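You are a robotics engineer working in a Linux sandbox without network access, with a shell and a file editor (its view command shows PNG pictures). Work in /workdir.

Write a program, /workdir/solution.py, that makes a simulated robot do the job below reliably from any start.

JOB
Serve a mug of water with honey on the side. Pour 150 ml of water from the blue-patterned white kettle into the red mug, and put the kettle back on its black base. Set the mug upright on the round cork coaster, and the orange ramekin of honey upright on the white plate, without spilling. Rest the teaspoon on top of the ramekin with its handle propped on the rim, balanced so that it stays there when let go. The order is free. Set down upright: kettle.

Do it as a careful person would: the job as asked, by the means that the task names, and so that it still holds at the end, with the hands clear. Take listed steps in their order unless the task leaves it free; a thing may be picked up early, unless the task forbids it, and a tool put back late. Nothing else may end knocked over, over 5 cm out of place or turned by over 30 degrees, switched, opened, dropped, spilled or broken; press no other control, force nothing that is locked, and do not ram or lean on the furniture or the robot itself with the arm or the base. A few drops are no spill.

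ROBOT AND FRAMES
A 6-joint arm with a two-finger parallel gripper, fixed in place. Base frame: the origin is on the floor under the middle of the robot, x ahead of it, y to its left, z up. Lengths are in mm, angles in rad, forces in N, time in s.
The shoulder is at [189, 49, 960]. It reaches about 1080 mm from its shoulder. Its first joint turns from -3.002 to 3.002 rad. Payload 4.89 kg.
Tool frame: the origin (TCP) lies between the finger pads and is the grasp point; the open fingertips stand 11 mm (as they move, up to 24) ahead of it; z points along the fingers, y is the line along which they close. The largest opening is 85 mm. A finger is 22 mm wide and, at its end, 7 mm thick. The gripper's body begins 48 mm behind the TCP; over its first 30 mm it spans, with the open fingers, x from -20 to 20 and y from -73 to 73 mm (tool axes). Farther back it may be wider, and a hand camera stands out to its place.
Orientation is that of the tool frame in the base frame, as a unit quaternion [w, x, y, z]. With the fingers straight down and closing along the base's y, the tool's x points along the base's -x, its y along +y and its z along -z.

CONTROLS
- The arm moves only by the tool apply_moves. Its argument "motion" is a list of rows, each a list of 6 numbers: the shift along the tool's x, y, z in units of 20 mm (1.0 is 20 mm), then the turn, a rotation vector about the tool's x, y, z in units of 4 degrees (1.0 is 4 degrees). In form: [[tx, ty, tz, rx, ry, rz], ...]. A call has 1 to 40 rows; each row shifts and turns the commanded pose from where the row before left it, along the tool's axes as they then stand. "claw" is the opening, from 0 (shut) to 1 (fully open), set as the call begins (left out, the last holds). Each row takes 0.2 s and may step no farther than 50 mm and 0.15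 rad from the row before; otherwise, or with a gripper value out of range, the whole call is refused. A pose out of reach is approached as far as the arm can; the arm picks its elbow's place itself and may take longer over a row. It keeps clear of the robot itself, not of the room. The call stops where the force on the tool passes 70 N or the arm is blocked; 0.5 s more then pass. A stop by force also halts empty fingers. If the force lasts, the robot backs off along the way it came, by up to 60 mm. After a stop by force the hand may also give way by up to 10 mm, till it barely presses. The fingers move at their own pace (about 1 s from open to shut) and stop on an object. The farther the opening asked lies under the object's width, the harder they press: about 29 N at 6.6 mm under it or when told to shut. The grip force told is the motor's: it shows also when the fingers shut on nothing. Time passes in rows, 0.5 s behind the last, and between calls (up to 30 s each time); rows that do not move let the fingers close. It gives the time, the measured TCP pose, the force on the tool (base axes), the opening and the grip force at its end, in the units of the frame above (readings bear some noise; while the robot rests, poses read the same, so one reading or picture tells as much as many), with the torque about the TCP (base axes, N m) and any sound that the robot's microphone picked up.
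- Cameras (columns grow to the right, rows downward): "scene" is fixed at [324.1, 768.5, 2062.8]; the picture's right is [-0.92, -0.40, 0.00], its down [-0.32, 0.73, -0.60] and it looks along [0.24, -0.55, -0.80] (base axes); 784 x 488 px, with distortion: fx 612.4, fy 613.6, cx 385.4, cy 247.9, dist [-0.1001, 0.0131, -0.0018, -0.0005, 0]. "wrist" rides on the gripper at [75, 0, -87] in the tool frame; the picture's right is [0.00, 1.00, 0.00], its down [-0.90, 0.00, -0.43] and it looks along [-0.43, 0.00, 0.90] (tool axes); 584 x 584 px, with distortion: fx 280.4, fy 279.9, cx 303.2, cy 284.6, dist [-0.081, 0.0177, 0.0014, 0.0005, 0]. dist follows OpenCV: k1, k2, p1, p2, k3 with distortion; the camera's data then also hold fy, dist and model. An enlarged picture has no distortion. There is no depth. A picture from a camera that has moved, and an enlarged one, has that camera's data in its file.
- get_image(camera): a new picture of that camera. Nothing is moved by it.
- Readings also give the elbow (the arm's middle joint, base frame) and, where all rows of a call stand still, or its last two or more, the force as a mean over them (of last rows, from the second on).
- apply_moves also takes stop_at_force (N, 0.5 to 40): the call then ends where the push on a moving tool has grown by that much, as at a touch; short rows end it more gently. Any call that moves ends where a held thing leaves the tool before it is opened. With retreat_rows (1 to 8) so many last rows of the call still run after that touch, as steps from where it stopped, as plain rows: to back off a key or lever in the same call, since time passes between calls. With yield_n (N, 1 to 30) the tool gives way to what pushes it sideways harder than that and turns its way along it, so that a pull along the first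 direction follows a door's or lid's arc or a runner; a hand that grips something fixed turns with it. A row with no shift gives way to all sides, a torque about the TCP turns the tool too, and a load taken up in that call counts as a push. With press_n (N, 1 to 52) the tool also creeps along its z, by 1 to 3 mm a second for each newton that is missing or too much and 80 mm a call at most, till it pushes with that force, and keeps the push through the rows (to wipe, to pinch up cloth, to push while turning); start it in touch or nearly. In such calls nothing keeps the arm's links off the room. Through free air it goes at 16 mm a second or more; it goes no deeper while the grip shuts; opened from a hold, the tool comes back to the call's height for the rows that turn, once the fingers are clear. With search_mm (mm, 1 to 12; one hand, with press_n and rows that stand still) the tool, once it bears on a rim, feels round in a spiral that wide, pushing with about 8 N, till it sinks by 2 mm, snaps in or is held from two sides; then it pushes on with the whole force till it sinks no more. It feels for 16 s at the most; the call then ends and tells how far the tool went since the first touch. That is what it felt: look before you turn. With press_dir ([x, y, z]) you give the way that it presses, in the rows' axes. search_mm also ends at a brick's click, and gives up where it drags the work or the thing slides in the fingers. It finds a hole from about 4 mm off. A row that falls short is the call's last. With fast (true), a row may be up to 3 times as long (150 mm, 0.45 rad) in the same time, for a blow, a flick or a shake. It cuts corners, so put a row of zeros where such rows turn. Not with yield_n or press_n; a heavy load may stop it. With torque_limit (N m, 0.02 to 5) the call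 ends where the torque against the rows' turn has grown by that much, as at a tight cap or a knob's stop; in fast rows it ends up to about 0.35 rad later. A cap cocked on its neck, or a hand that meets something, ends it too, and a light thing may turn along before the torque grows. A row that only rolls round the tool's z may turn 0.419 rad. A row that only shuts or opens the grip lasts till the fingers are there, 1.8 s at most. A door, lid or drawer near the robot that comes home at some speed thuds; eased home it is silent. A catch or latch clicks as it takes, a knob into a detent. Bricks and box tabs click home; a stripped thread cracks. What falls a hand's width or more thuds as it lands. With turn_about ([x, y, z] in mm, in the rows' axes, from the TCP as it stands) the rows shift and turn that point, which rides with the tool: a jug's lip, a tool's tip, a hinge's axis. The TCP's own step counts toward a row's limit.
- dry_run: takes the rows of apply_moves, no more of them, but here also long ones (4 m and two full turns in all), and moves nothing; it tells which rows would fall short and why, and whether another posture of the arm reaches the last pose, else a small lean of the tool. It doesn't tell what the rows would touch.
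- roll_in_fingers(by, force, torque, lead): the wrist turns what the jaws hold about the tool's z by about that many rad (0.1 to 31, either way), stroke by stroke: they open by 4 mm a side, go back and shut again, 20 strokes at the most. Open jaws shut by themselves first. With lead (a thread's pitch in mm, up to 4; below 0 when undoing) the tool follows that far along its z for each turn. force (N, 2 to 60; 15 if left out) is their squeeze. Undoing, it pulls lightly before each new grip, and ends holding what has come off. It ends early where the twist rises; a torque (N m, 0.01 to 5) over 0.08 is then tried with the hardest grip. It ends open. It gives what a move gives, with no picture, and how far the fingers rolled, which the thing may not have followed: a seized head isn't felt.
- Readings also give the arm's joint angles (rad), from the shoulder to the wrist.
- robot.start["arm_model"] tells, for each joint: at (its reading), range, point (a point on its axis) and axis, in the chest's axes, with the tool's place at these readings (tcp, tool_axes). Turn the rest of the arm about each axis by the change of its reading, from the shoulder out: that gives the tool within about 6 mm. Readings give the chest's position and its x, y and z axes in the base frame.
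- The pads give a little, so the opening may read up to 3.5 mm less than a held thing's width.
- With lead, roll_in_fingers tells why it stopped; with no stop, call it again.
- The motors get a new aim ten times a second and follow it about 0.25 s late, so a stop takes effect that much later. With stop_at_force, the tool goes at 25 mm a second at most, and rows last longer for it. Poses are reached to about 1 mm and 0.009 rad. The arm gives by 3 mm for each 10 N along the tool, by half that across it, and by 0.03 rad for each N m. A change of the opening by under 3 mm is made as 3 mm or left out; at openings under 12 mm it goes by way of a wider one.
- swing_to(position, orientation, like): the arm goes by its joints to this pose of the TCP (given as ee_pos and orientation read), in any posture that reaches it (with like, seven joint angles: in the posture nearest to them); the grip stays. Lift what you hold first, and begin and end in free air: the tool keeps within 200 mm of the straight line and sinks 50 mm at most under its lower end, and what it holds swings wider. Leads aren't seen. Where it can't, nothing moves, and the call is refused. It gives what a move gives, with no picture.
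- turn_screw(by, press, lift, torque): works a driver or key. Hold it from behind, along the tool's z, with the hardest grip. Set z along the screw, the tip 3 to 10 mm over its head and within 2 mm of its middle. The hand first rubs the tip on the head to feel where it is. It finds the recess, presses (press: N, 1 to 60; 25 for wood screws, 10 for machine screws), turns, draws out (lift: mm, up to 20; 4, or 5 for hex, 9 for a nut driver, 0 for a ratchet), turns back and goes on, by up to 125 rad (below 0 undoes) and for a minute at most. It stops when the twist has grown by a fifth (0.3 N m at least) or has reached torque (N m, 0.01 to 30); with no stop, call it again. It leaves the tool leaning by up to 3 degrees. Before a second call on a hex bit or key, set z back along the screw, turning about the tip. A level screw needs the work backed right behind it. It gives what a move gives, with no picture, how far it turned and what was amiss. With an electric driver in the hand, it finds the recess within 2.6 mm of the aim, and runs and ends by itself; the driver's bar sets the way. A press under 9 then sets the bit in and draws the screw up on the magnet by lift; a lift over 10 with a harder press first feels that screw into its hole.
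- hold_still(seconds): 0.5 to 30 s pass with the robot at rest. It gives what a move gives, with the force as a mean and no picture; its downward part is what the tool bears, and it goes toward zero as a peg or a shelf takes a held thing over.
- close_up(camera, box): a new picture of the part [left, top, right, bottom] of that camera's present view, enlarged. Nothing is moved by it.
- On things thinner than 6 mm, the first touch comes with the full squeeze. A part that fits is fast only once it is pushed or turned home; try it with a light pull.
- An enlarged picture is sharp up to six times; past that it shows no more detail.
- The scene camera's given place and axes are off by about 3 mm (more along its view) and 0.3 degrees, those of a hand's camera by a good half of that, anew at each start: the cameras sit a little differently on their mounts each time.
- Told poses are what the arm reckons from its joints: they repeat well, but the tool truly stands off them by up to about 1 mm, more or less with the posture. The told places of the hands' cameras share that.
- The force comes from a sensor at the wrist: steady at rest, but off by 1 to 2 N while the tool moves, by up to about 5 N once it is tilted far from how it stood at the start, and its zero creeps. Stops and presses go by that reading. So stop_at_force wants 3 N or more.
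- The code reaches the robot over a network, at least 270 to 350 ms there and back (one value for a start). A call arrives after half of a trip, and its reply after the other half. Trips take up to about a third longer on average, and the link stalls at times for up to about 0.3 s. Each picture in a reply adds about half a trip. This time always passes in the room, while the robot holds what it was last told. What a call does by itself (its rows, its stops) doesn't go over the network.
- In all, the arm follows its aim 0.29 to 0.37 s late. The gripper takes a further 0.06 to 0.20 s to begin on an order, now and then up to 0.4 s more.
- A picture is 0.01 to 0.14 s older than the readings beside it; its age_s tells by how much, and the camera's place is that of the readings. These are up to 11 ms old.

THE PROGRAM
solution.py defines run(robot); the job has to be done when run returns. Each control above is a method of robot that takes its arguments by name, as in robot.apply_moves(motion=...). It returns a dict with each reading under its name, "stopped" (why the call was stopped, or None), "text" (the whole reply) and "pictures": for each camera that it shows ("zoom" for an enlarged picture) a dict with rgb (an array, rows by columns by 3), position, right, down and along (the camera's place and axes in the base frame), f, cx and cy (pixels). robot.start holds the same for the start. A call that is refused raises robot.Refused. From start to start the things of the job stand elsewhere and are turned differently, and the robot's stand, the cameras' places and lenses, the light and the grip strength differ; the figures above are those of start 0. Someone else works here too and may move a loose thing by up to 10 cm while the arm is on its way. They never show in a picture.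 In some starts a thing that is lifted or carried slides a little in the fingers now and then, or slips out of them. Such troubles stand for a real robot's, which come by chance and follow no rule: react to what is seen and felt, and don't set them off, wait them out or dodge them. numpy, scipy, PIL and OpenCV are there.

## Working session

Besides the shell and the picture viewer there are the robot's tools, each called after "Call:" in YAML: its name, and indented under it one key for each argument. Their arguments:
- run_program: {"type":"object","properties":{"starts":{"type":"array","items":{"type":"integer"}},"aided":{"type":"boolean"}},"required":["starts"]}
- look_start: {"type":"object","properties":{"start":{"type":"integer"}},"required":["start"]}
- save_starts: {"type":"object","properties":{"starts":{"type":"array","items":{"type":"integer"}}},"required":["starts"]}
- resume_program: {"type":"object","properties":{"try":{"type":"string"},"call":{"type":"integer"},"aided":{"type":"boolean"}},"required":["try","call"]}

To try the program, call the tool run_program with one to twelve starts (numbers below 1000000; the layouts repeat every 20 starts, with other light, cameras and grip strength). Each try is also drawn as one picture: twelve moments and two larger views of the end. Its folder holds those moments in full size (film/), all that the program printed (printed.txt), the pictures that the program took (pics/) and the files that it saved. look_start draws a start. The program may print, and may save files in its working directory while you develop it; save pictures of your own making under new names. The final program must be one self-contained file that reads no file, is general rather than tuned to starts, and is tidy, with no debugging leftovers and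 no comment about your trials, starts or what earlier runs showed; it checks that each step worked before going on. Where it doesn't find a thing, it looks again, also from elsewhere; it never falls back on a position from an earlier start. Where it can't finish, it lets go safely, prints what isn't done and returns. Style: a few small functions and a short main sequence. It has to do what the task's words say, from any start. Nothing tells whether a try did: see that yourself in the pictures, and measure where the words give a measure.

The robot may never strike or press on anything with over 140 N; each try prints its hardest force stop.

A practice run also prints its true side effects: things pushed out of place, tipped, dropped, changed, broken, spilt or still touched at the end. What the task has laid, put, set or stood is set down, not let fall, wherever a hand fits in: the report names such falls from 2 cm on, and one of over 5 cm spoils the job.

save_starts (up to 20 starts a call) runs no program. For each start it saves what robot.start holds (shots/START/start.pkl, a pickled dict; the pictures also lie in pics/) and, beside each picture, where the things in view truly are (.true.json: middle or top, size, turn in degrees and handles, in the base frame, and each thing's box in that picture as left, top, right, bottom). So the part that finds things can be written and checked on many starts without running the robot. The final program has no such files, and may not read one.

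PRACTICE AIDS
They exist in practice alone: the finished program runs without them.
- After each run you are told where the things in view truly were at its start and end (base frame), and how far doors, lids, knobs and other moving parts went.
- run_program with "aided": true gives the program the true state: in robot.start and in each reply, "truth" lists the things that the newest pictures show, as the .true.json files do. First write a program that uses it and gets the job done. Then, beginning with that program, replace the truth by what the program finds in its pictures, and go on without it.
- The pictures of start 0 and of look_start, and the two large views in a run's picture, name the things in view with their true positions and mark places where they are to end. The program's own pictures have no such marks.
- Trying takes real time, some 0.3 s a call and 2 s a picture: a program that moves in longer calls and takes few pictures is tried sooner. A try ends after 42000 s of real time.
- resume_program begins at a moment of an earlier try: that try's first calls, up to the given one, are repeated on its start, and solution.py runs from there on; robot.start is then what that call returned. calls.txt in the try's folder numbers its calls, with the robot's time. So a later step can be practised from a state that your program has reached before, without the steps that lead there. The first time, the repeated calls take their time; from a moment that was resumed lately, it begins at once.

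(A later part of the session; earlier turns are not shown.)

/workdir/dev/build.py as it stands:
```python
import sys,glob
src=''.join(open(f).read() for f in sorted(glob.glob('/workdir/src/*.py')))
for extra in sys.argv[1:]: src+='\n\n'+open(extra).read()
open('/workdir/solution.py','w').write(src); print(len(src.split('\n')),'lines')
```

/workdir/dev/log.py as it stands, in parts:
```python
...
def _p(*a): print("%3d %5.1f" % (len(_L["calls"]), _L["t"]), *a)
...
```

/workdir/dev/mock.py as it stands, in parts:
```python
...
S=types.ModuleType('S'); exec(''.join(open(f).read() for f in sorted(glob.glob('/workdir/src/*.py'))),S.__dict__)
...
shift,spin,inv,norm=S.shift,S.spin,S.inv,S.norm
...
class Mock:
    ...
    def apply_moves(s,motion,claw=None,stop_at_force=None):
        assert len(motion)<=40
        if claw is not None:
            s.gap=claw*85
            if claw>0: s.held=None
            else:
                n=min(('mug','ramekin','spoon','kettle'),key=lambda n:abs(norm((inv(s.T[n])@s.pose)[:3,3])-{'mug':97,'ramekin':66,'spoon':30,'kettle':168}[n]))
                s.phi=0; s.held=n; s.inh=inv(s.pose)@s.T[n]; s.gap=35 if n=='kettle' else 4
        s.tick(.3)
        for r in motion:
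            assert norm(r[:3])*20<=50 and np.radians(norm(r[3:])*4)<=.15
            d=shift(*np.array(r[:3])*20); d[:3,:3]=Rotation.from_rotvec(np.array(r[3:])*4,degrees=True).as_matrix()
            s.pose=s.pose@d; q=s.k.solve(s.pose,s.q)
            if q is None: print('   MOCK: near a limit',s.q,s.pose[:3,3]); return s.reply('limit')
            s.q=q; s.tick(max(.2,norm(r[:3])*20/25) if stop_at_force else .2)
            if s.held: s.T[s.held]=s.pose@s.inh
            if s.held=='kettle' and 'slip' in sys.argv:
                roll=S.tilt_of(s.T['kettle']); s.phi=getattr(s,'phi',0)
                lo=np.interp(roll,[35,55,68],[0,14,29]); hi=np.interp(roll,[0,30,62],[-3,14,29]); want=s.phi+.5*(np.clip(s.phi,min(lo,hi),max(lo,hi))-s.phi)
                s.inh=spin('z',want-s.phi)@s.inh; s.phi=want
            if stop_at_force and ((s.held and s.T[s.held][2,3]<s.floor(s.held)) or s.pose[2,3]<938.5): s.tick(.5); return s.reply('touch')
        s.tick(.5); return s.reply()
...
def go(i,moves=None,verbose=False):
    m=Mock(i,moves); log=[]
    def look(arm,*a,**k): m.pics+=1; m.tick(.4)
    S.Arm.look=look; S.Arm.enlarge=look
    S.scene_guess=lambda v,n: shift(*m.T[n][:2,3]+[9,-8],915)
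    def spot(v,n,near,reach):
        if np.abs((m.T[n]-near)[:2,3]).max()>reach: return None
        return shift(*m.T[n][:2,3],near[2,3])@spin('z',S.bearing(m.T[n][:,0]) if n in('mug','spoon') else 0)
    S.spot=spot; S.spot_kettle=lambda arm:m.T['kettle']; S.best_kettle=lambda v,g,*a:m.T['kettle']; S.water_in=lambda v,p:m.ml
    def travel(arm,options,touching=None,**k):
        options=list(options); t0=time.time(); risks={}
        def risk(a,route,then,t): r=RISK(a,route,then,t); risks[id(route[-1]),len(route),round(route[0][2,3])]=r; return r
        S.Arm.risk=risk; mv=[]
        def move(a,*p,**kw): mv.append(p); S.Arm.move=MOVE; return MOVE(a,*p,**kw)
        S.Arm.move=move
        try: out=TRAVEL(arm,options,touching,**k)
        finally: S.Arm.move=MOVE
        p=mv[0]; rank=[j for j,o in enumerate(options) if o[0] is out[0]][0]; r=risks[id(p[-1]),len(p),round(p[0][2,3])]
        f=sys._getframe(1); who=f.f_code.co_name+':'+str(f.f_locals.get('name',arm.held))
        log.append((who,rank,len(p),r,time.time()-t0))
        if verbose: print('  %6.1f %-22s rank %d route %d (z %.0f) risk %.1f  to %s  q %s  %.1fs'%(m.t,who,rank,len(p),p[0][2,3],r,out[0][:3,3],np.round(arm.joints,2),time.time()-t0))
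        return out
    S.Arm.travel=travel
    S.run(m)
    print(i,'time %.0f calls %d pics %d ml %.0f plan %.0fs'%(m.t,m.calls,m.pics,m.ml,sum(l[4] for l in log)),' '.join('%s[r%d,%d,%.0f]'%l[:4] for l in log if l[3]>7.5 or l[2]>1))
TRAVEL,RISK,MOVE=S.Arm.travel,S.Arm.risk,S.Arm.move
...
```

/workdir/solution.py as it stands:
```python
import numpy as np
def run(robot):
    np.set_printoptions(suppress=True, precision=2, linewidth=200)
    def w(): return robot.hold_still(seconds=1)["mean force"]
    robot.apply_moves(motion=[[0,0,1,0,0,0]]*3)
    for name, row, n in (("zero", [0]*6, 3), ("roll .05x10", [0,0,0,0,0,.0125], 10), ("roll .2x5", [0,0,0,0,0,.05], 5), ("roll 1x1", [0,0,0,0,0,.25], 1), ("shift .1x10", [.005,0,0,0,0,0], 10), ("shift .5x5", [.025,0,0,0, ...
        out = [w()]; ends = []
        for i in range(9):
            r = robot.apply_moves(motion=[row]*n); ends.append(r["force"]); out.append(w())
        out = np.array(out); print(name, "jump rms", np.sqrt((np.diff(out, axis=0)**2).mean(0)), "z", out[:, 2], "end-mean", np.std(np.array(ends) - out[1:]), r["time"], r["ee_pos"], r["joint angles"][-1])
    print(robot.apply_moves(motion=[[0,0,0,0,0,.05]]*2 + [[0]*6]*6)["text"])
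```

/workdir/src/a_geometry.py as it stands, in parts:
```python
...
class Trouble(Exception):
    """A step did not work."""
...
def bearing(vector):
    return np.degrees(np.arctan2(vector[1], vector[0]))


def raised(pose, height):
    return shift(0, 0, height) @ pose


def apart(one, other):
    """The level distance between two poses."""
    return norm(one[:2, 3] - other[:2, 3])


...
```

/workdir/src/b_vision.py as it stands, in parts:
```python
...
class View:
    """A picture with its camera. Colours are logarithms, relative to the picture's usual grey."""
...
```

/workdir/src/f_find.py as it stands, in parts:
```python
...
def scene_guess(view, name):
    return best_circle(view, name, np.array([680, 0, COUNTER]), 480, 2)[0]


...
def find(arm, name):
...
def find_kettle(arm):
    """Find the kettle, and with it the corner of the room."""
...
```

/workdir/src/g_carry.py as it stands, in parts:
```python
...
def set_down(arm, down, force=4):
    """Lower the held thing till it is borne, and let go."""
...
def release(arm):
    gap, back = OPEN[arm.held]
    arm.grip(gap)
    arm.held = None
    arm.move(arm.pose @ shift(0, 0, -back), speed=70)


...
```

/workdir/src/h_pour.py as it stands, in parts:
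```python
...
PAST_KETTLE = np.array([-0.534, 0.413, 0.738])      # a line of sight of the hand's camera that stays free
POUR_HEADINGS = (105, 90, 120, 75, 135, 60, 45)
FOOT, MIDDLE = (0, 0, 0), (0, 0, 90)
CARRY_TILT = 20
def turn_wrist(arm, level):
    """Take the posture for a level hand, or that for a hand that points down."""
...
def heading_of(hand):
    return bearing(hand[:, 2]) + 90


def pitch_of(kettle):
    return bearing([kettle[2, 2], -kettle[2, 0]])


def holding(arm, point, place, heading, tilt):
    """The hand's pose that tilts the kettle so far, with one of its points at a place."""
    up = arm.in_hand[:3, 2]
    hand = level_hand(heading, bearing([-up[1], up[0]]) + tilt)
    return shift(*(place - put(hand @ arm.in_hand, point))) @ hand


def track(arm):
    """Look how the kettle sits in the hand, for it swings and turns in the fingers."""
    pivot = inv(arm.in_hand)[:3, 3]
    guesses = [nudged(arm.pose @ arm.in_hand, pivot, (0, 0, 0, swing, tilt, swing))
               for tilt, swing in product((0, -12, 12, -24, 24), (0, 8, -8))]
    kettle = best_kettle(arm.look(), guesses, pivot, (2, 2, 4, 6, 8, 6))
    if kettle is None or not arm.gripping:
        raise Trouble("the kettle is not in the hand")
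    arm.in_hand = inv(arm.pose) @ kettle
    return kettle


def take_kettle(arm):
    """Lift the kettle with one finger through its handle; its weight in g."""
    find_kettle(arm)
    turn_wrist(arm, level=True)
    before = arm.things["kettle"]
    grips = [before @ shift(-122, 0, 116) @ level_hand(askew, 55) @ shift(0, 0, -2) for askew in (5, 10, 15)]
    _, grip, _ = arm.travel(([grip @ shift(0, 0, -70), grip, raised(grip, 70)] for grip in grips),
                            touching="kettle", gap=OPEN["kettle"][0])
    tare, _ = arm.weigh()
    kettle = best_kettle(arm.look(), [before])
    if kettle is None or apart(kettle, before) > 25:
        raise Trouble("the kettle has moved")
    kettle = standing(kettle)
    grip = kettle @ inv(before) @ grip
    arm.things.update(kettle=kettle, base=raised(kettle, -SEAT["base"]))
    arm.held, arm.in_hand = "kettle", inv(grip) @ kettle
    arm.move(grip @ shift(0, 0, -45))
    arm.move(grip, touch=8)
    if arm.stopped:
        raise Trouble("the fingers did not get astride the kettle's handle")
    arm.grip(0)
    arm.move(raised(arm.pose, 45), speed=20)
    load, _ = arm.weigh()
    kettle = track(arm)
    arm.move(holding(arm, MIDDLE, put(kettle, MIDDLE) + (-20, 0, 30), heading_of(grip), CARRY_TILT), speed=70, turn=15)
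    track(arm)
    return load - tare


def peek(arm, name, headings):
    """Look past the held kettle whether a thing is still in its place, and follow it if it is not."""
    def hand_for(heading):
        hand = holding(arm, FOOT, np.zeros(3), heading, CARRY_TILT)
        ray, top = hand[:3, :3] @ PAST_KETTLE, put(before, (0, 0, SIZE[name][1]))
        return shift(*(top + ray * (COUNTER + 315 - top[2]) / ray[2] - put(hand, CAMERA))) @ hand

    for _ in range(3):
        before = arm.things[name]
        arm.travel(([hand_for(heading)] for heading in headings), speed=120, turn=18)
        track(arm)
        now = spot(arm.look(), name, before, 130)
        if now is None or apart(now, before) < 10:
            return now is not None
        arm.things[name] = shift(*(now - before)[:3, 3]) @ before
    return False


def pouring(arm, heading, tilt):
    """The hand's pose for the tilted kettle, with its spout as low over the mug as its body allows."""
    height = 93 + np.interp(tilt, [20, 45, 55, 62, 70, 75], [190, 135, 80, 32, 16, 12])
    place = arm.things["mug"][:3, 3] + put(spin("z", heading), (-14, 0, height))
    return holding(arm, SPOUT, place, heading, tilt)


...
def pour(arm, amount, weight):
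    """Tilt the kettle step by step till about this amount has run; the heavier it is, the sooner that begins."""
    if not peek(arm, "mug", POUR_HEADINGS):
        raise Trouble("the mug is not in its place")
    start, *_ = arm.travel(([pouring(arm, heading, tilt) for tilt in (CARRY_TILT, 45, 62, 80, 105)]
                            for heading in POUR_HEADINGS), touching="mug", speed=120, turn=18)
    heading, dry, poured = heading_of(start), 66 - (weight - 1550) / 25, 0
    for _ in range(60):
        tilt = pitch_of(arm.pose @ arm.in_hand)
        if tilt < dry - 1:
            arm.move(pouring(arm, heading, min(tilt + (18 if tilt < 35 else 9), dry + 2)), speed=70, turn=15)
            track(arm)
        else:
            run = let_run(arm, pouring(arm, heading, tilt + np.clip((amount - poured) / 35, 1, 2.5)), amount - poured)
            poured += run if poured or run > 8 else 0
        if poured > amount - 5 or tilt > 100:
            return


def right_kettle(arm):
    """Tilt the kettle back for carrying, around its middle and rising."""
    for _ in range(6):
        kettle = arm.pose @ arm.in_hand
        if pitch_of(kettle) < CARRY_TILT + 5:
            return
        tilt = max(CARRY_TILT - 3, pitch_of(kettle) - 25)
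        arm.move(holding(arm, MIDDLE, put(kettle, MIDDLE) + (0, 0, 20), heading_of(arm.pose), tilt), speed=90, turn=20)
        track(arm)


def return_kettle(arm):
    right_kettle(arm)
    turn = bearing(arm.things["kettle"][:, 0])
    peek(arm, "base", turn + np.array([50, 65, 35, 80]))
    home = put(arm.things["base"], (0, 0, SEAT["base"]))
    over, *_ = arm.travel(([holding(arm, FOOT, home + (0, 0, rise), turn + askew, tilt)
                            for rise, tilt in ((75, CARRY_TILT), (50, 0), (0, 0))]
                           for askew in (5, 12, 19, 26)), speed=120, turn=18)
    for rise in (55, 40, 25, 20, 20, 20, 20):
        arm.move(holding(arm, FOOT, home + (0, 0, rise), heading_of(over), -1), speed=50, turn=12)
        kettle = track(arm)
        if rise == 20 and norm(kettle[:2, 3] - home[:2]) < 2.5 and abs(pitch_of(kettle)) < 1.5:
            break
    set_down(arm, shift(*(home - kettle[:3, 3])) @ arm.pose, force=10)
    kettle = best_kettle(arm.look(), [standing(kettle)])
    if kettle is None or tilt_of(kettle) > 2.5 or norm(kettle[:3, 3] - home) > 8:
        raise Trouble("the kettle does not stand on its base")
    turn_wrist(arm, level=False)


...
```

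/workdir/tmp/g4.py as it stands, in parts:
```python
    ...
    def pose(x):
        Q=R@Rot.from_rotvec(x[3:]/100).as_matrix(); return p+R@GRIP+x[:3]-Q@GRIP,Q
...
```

```bash
cd /workdir && python3 - <<'E'
p='/workdir/src/h_pour.py'; s=open(p).read()
s=s.replace('''    _, grip, _ = arm.travel(([grip @ shift(0, 0, -70), grip, raised(grip, 70)] for grip in grips),''','''    _, grip, _ = arm.travel(([grip @ shift(0, 0, -95), grip, raised(grip, 50)] for grip in grips),''')
s=s.replace('''    arm.move(holding(arm, MIDDLE, put(kettle, MIDDLE) + (-20, 0, 30), heading_of(grip), CARRY_TILT), speed=70, turn=15)
''','''    away = put(kettle, MIDDLE) + (-130, 0, 20)
    arm.move(holding(arm, MIDDLE, away, heading_of(grip) + 15, CARRY_TILT), speed=70, turn=15)
''')
old=s[s.index('def peek('):s.index('def pouring(')]
new='''def peek(arm, name, headings, tilt, height):
    """Look past the held kettle whether a thing is still in its place, and follow it if it is not."""
    def hand_for(heading):
        hand = holding(arm, FOOT, np.zeros(3), heading, tilt)
        ray, top = hand[:3, :3] @ PAST_KETTLE, put(before, (0, 0, SIZE[name][1]))
        return shift(*(top + ray * height / ray[2] - put(hand, CAMERA))) @ hand

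    for _ in range(3):
        before = arm.things[name]
        arm.travel(([hand_for(heading)] for heading in headings), speed=90, turn=15)
        track(arm)
        now = spot(arm.look(), name, before, 130)
        if now is None or apart(now, before) < 10:
            return now is not None
        arm.things[name] = shift(*(now - before)[:3, 3]) @ before
    return False


'''
s=s.replace(old,new)
s=s.replace('peek(arm, "mug", POUR_HEADINGS)','peek(arm, "mug", POUR_HEADINGS, CARRY_TILT, 225)')
s=s.replace('touching="mug", speed=120, turn=18)','touching="mug", speed=90, turn=15)')
old=s[s.index('def right_kettle('):s.index('    set_down(arm, shift(*(home')]
new='''def right_kettle(arm):
    """Tilt the kettle back around its middle, a little higher than it is, till it is seen to be upright."""
    kettle = arm.pose @ arm.in_hand
    middle = put(kettle, MIDDLE) + (0, 0, 20)
    for _ in range(9):
        if pitch_of(kettle) < 3:
            return
        arm.move(holding(arm, MIDDLE, middle, heading_of(arm.pose), max(-2, pitch_of(kettle) - 25)), speed=90, turn=20)
        kettle = track(arm)


def return_kettle(arm):
    right_kettle(arm)
    turn = bearing(arm.things["kettle"][:, 0])
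    peek(arm, "base", turn + np.array([50, 65, 35, 80]), 0, 215)
    home = put(arm.things["base"], (0, 0, SEAT["base"]))
    over, _ = arm.travel(([holding(arm, FOOT, home + (0, 0, rise), turn + askew, 0) for rise in (40, 0)]
                          for askew in (5, 12, 19, 26)), speed=80, turn=12)
    kettle = track(arm)
    for _ in range(5):
        arm.move(holding(arm, FOOT, home + (0, 0, 20), heading_of(over), 0), speed=40, turn=10)
        kettle = track(arm)
        if norm(kettle[:2, 3] - home[:2]) < 2.5 and abs(pitch_of(kettle)) < 1.5:
            break
'''
s=s.replace(old,new).replace('''    kettle = track(arm)
    for _ in range(5):
        arm.move(holding(arm, FOOT, home''','''    track(arm)
    for _ in range(5):
        arm.move(holding(arm, FOOT, home''')
open(p,'w').write(s)
p='/workdir/dev/mock.py'; s=open(p).read()
s=s.replace("""            if s.held=='kettle' and 'slip'""","""            if s.held=='kettle' and s.phi==0 and 936<s.T['kettle'][2,3]<960:
                d=S.heading_of(s.pose)-3-S.bearing(s.T['kettle'][:,0]); c=s.pose[:3,3]; s.T['kettle']=shift(*c)@spin('z',d)@shift(*-c)@s.T['kettle']; s.inh=inv(s.pose)@s.T['kettle']
            if s.held=='kettle' and 'slip'""")
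s=s.replace("if l[3]>7.5 or l[2]>1))","if l[3]>3 or l[2]>1 or 'kettle:' in l[0] and l[1]))")
open(p,'w').write(s)
E
python3 dev/mock.py slip | grep -v '^Done' | uniq -c | cut -c1-200
```

```text
      1 0 time 276 calls 117 pics 58 ml 153 plan 1s 
      1 1 time 280 calls 116 pics 57 ml 153 plan 4s look_at:coaster[r16,3,0]
      1 2 time 261 calls 106 pics 55 ml 153 plan 3s peek:mug[r4,3,1]
      1 3 time 274 calls 117 pics 58 ml 153 plan 2s 
      1 4 time 274 calls 117 pics 58 ml 153 plan 3s take_kettle:None[r1,1,0] return_kettle:kettle[r1,1,0]
      1 5 time 269 calls 116 pics 57 ml 153 plan 2s take_kettle:None[r1,1,0] return_kettle:kettle[r1,1,0]
      1 6 time 273 calls 117 pics 58 ml 153 plan 3s 
      1 7 time 274 calls 117 pics 58 ml 153 plan 3s take_kettle:None[r1,1,0] return_kettle:kettle[r1,1,0]
      1 8 time 254 calls 105 pics 54 ml 153 plan 2s peek:mug[r4,3,0] <lambda>:None[r0,1,8]
      1 9 time 279 calls 117 pics 58 ml 153 plan 3s take_kettle:None[r1,1,0] return_kettle:kettle[r1,1,0] <lambda>:None[r0,1,9]
      1 10 time 286 calls 120 pics 61 ml 153 plan 3s peek:mug[r4,3,0]
      1 11 time 278 calls 117 pics 58 ml 153 plan 3s look_at:ramekin[r12,3,3]
      1 12 time 289 calls 118 pics 58 ml 153 plan 4s take_kettle:None[r1,1,0] peek:mug[r0,3,0] return_kettle:kettle[r1,1,0]
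      1 13 time 281 calls 118 pics 58 ml 153 plan 3s peek:mug[r0,3,0]
      1 14 time 280 calls 117 pics 57 ml 153 plan 5s take_kettle:None[r1,1,0] peek:mug[r0,3,0] return_kettle:kettle[r1,1,0]
      1 15 time 274 calls 117 pics 58 ml 153 plan 4s take_kettle:None[r1,1,0] return_kettle:kettle[r1,1,0]
      1 16 time 271 calls 116 pics 57 ml 153 plan 3s take_kettle:None[r1,1,0] return_kettle:kettle[r1,1,0]
      1 17 time 276 calls 117 pics 58 ml 153 plan 3s 
      1 18 time 285 calls 118 pics 58 ml 153 plan 5s look_at:coaster[r16,3,5] peek:mug[r0,3,0]
      1 19 time 268 calls 117 pics 58 ml 153 plan 3s take_kettle:None[r1,1,0] return_kettle:kettle[r1,1,0]
```

```bash
cd /workdir && cat > src/z_main.py <<'E'


# ---------------------------------------------------------------- the job

def let_go(arm):
    """Put back whatever is in the hand, and draw the hand away."""
    if arm.held == "kettle" and arm.gripping:
        return_kettle(arm)
    elif arm.held and arm.gripping:
        down = arm.things[arm.held] @ inv(arm.in_hand)
        arm.travel([[raised(down, CARRY_HEIGHT[arm.held])]], speed=120)
        set_down(arm, down)
    elif arm.held:
        arm.things[arm.held] = shift(*(arm.pose @ arm.in_hand)[:2, 3], COUNTER)
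        release(arm)
    turn_wrist(arm, level=False)


def put_down_here(arm):
    set_down(arm, raised(arm.pose, COUNTER - (arm.pose @ arm.in_hand)[2, 3]), force=10)


def works(arm, step, *names):
    try:
        step(arm, *names)
    except (Trouble, arm.robot.Refused) as trouble:
        print(f"Trouble: {trouble}")
        return False
    return True


def attempt(arm, step, *names):
    """Do a step, freeing the hand and starting anew if it goes wrong; whether it got done."""
    for _ in range(4):
        if works(arm, step, *names):
            return True
        if not any(works(arm, let_go) for _ in range(3)) and arm.held and not works(arm, put_down_here):
            break
    return False


def survey(arm):
    view = View(arm.robot.start["pictures"]["scene"])
    arm.things = {name: scene_guess(view, name) for name in ("mug", "ramekin", "coaster", "plate")}
    find_kettle(arm)
    find(arm, "mug")


def withdraw(arm):
    arm.travel([[HUB]])


def run(robot):
    arm = Arm(robot)
    if not attempt(arm, survey):
        print("Not done: the whole job")
        return
    attempt(arm, serve, "ramekin", "plate")
    done = {"water in the mug, kettle on its base": not arm.held and attempt(arm, serve_water)}
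    for name, support in (("mug", "coaster"), ("ramekin", "plate"), ("spoon", "ramekin")):
        done[f"{name} on the {support}"] = not arm.held and attempt(arm, serve, name, support)
    attempt(arm, withdraw)
    print("Done" if all(done.values()) else "Not done: " + "; ".join(part for part in done if not done[part]))
E
cat > dev/dry.py <<'E'
_D = {"n": 0}
def pour(arm, amount, weight):
    _p("weight %.0f" % weight); _D["n"] += 1
    if not peek(arm, "mug", POUR_HEADINGS, CARRY_TILT, 225):
        raise Trouble("the mug is not in its place")
    start, *_ = arm.travel(([pouring(arm, heading, tilt) for tilt in (CARRY_TILT, 45, 62, 80, 105)]
                            for heading in POUR_HEADINGS), touching="mug", speed=90, turn=15)
    track(arm)
_measure = measure
def measure(arm):
    _measure(arm); return 150 * _D["n"]
E
python3 dev/mock.py 0 4 slip | cut -c1-200; python3 dev/build.py dev/log.py dev/dry.py
```

```text
Done
0 time 276 calls 117 pics 58 ml 153 plan 1s 
Done
4 time 274 calls 117 pics 58 ml 153 plan 3s take_kettle:None[r1,1,0] return_kettle:kettle[r1,1,0]
1081 lines
```

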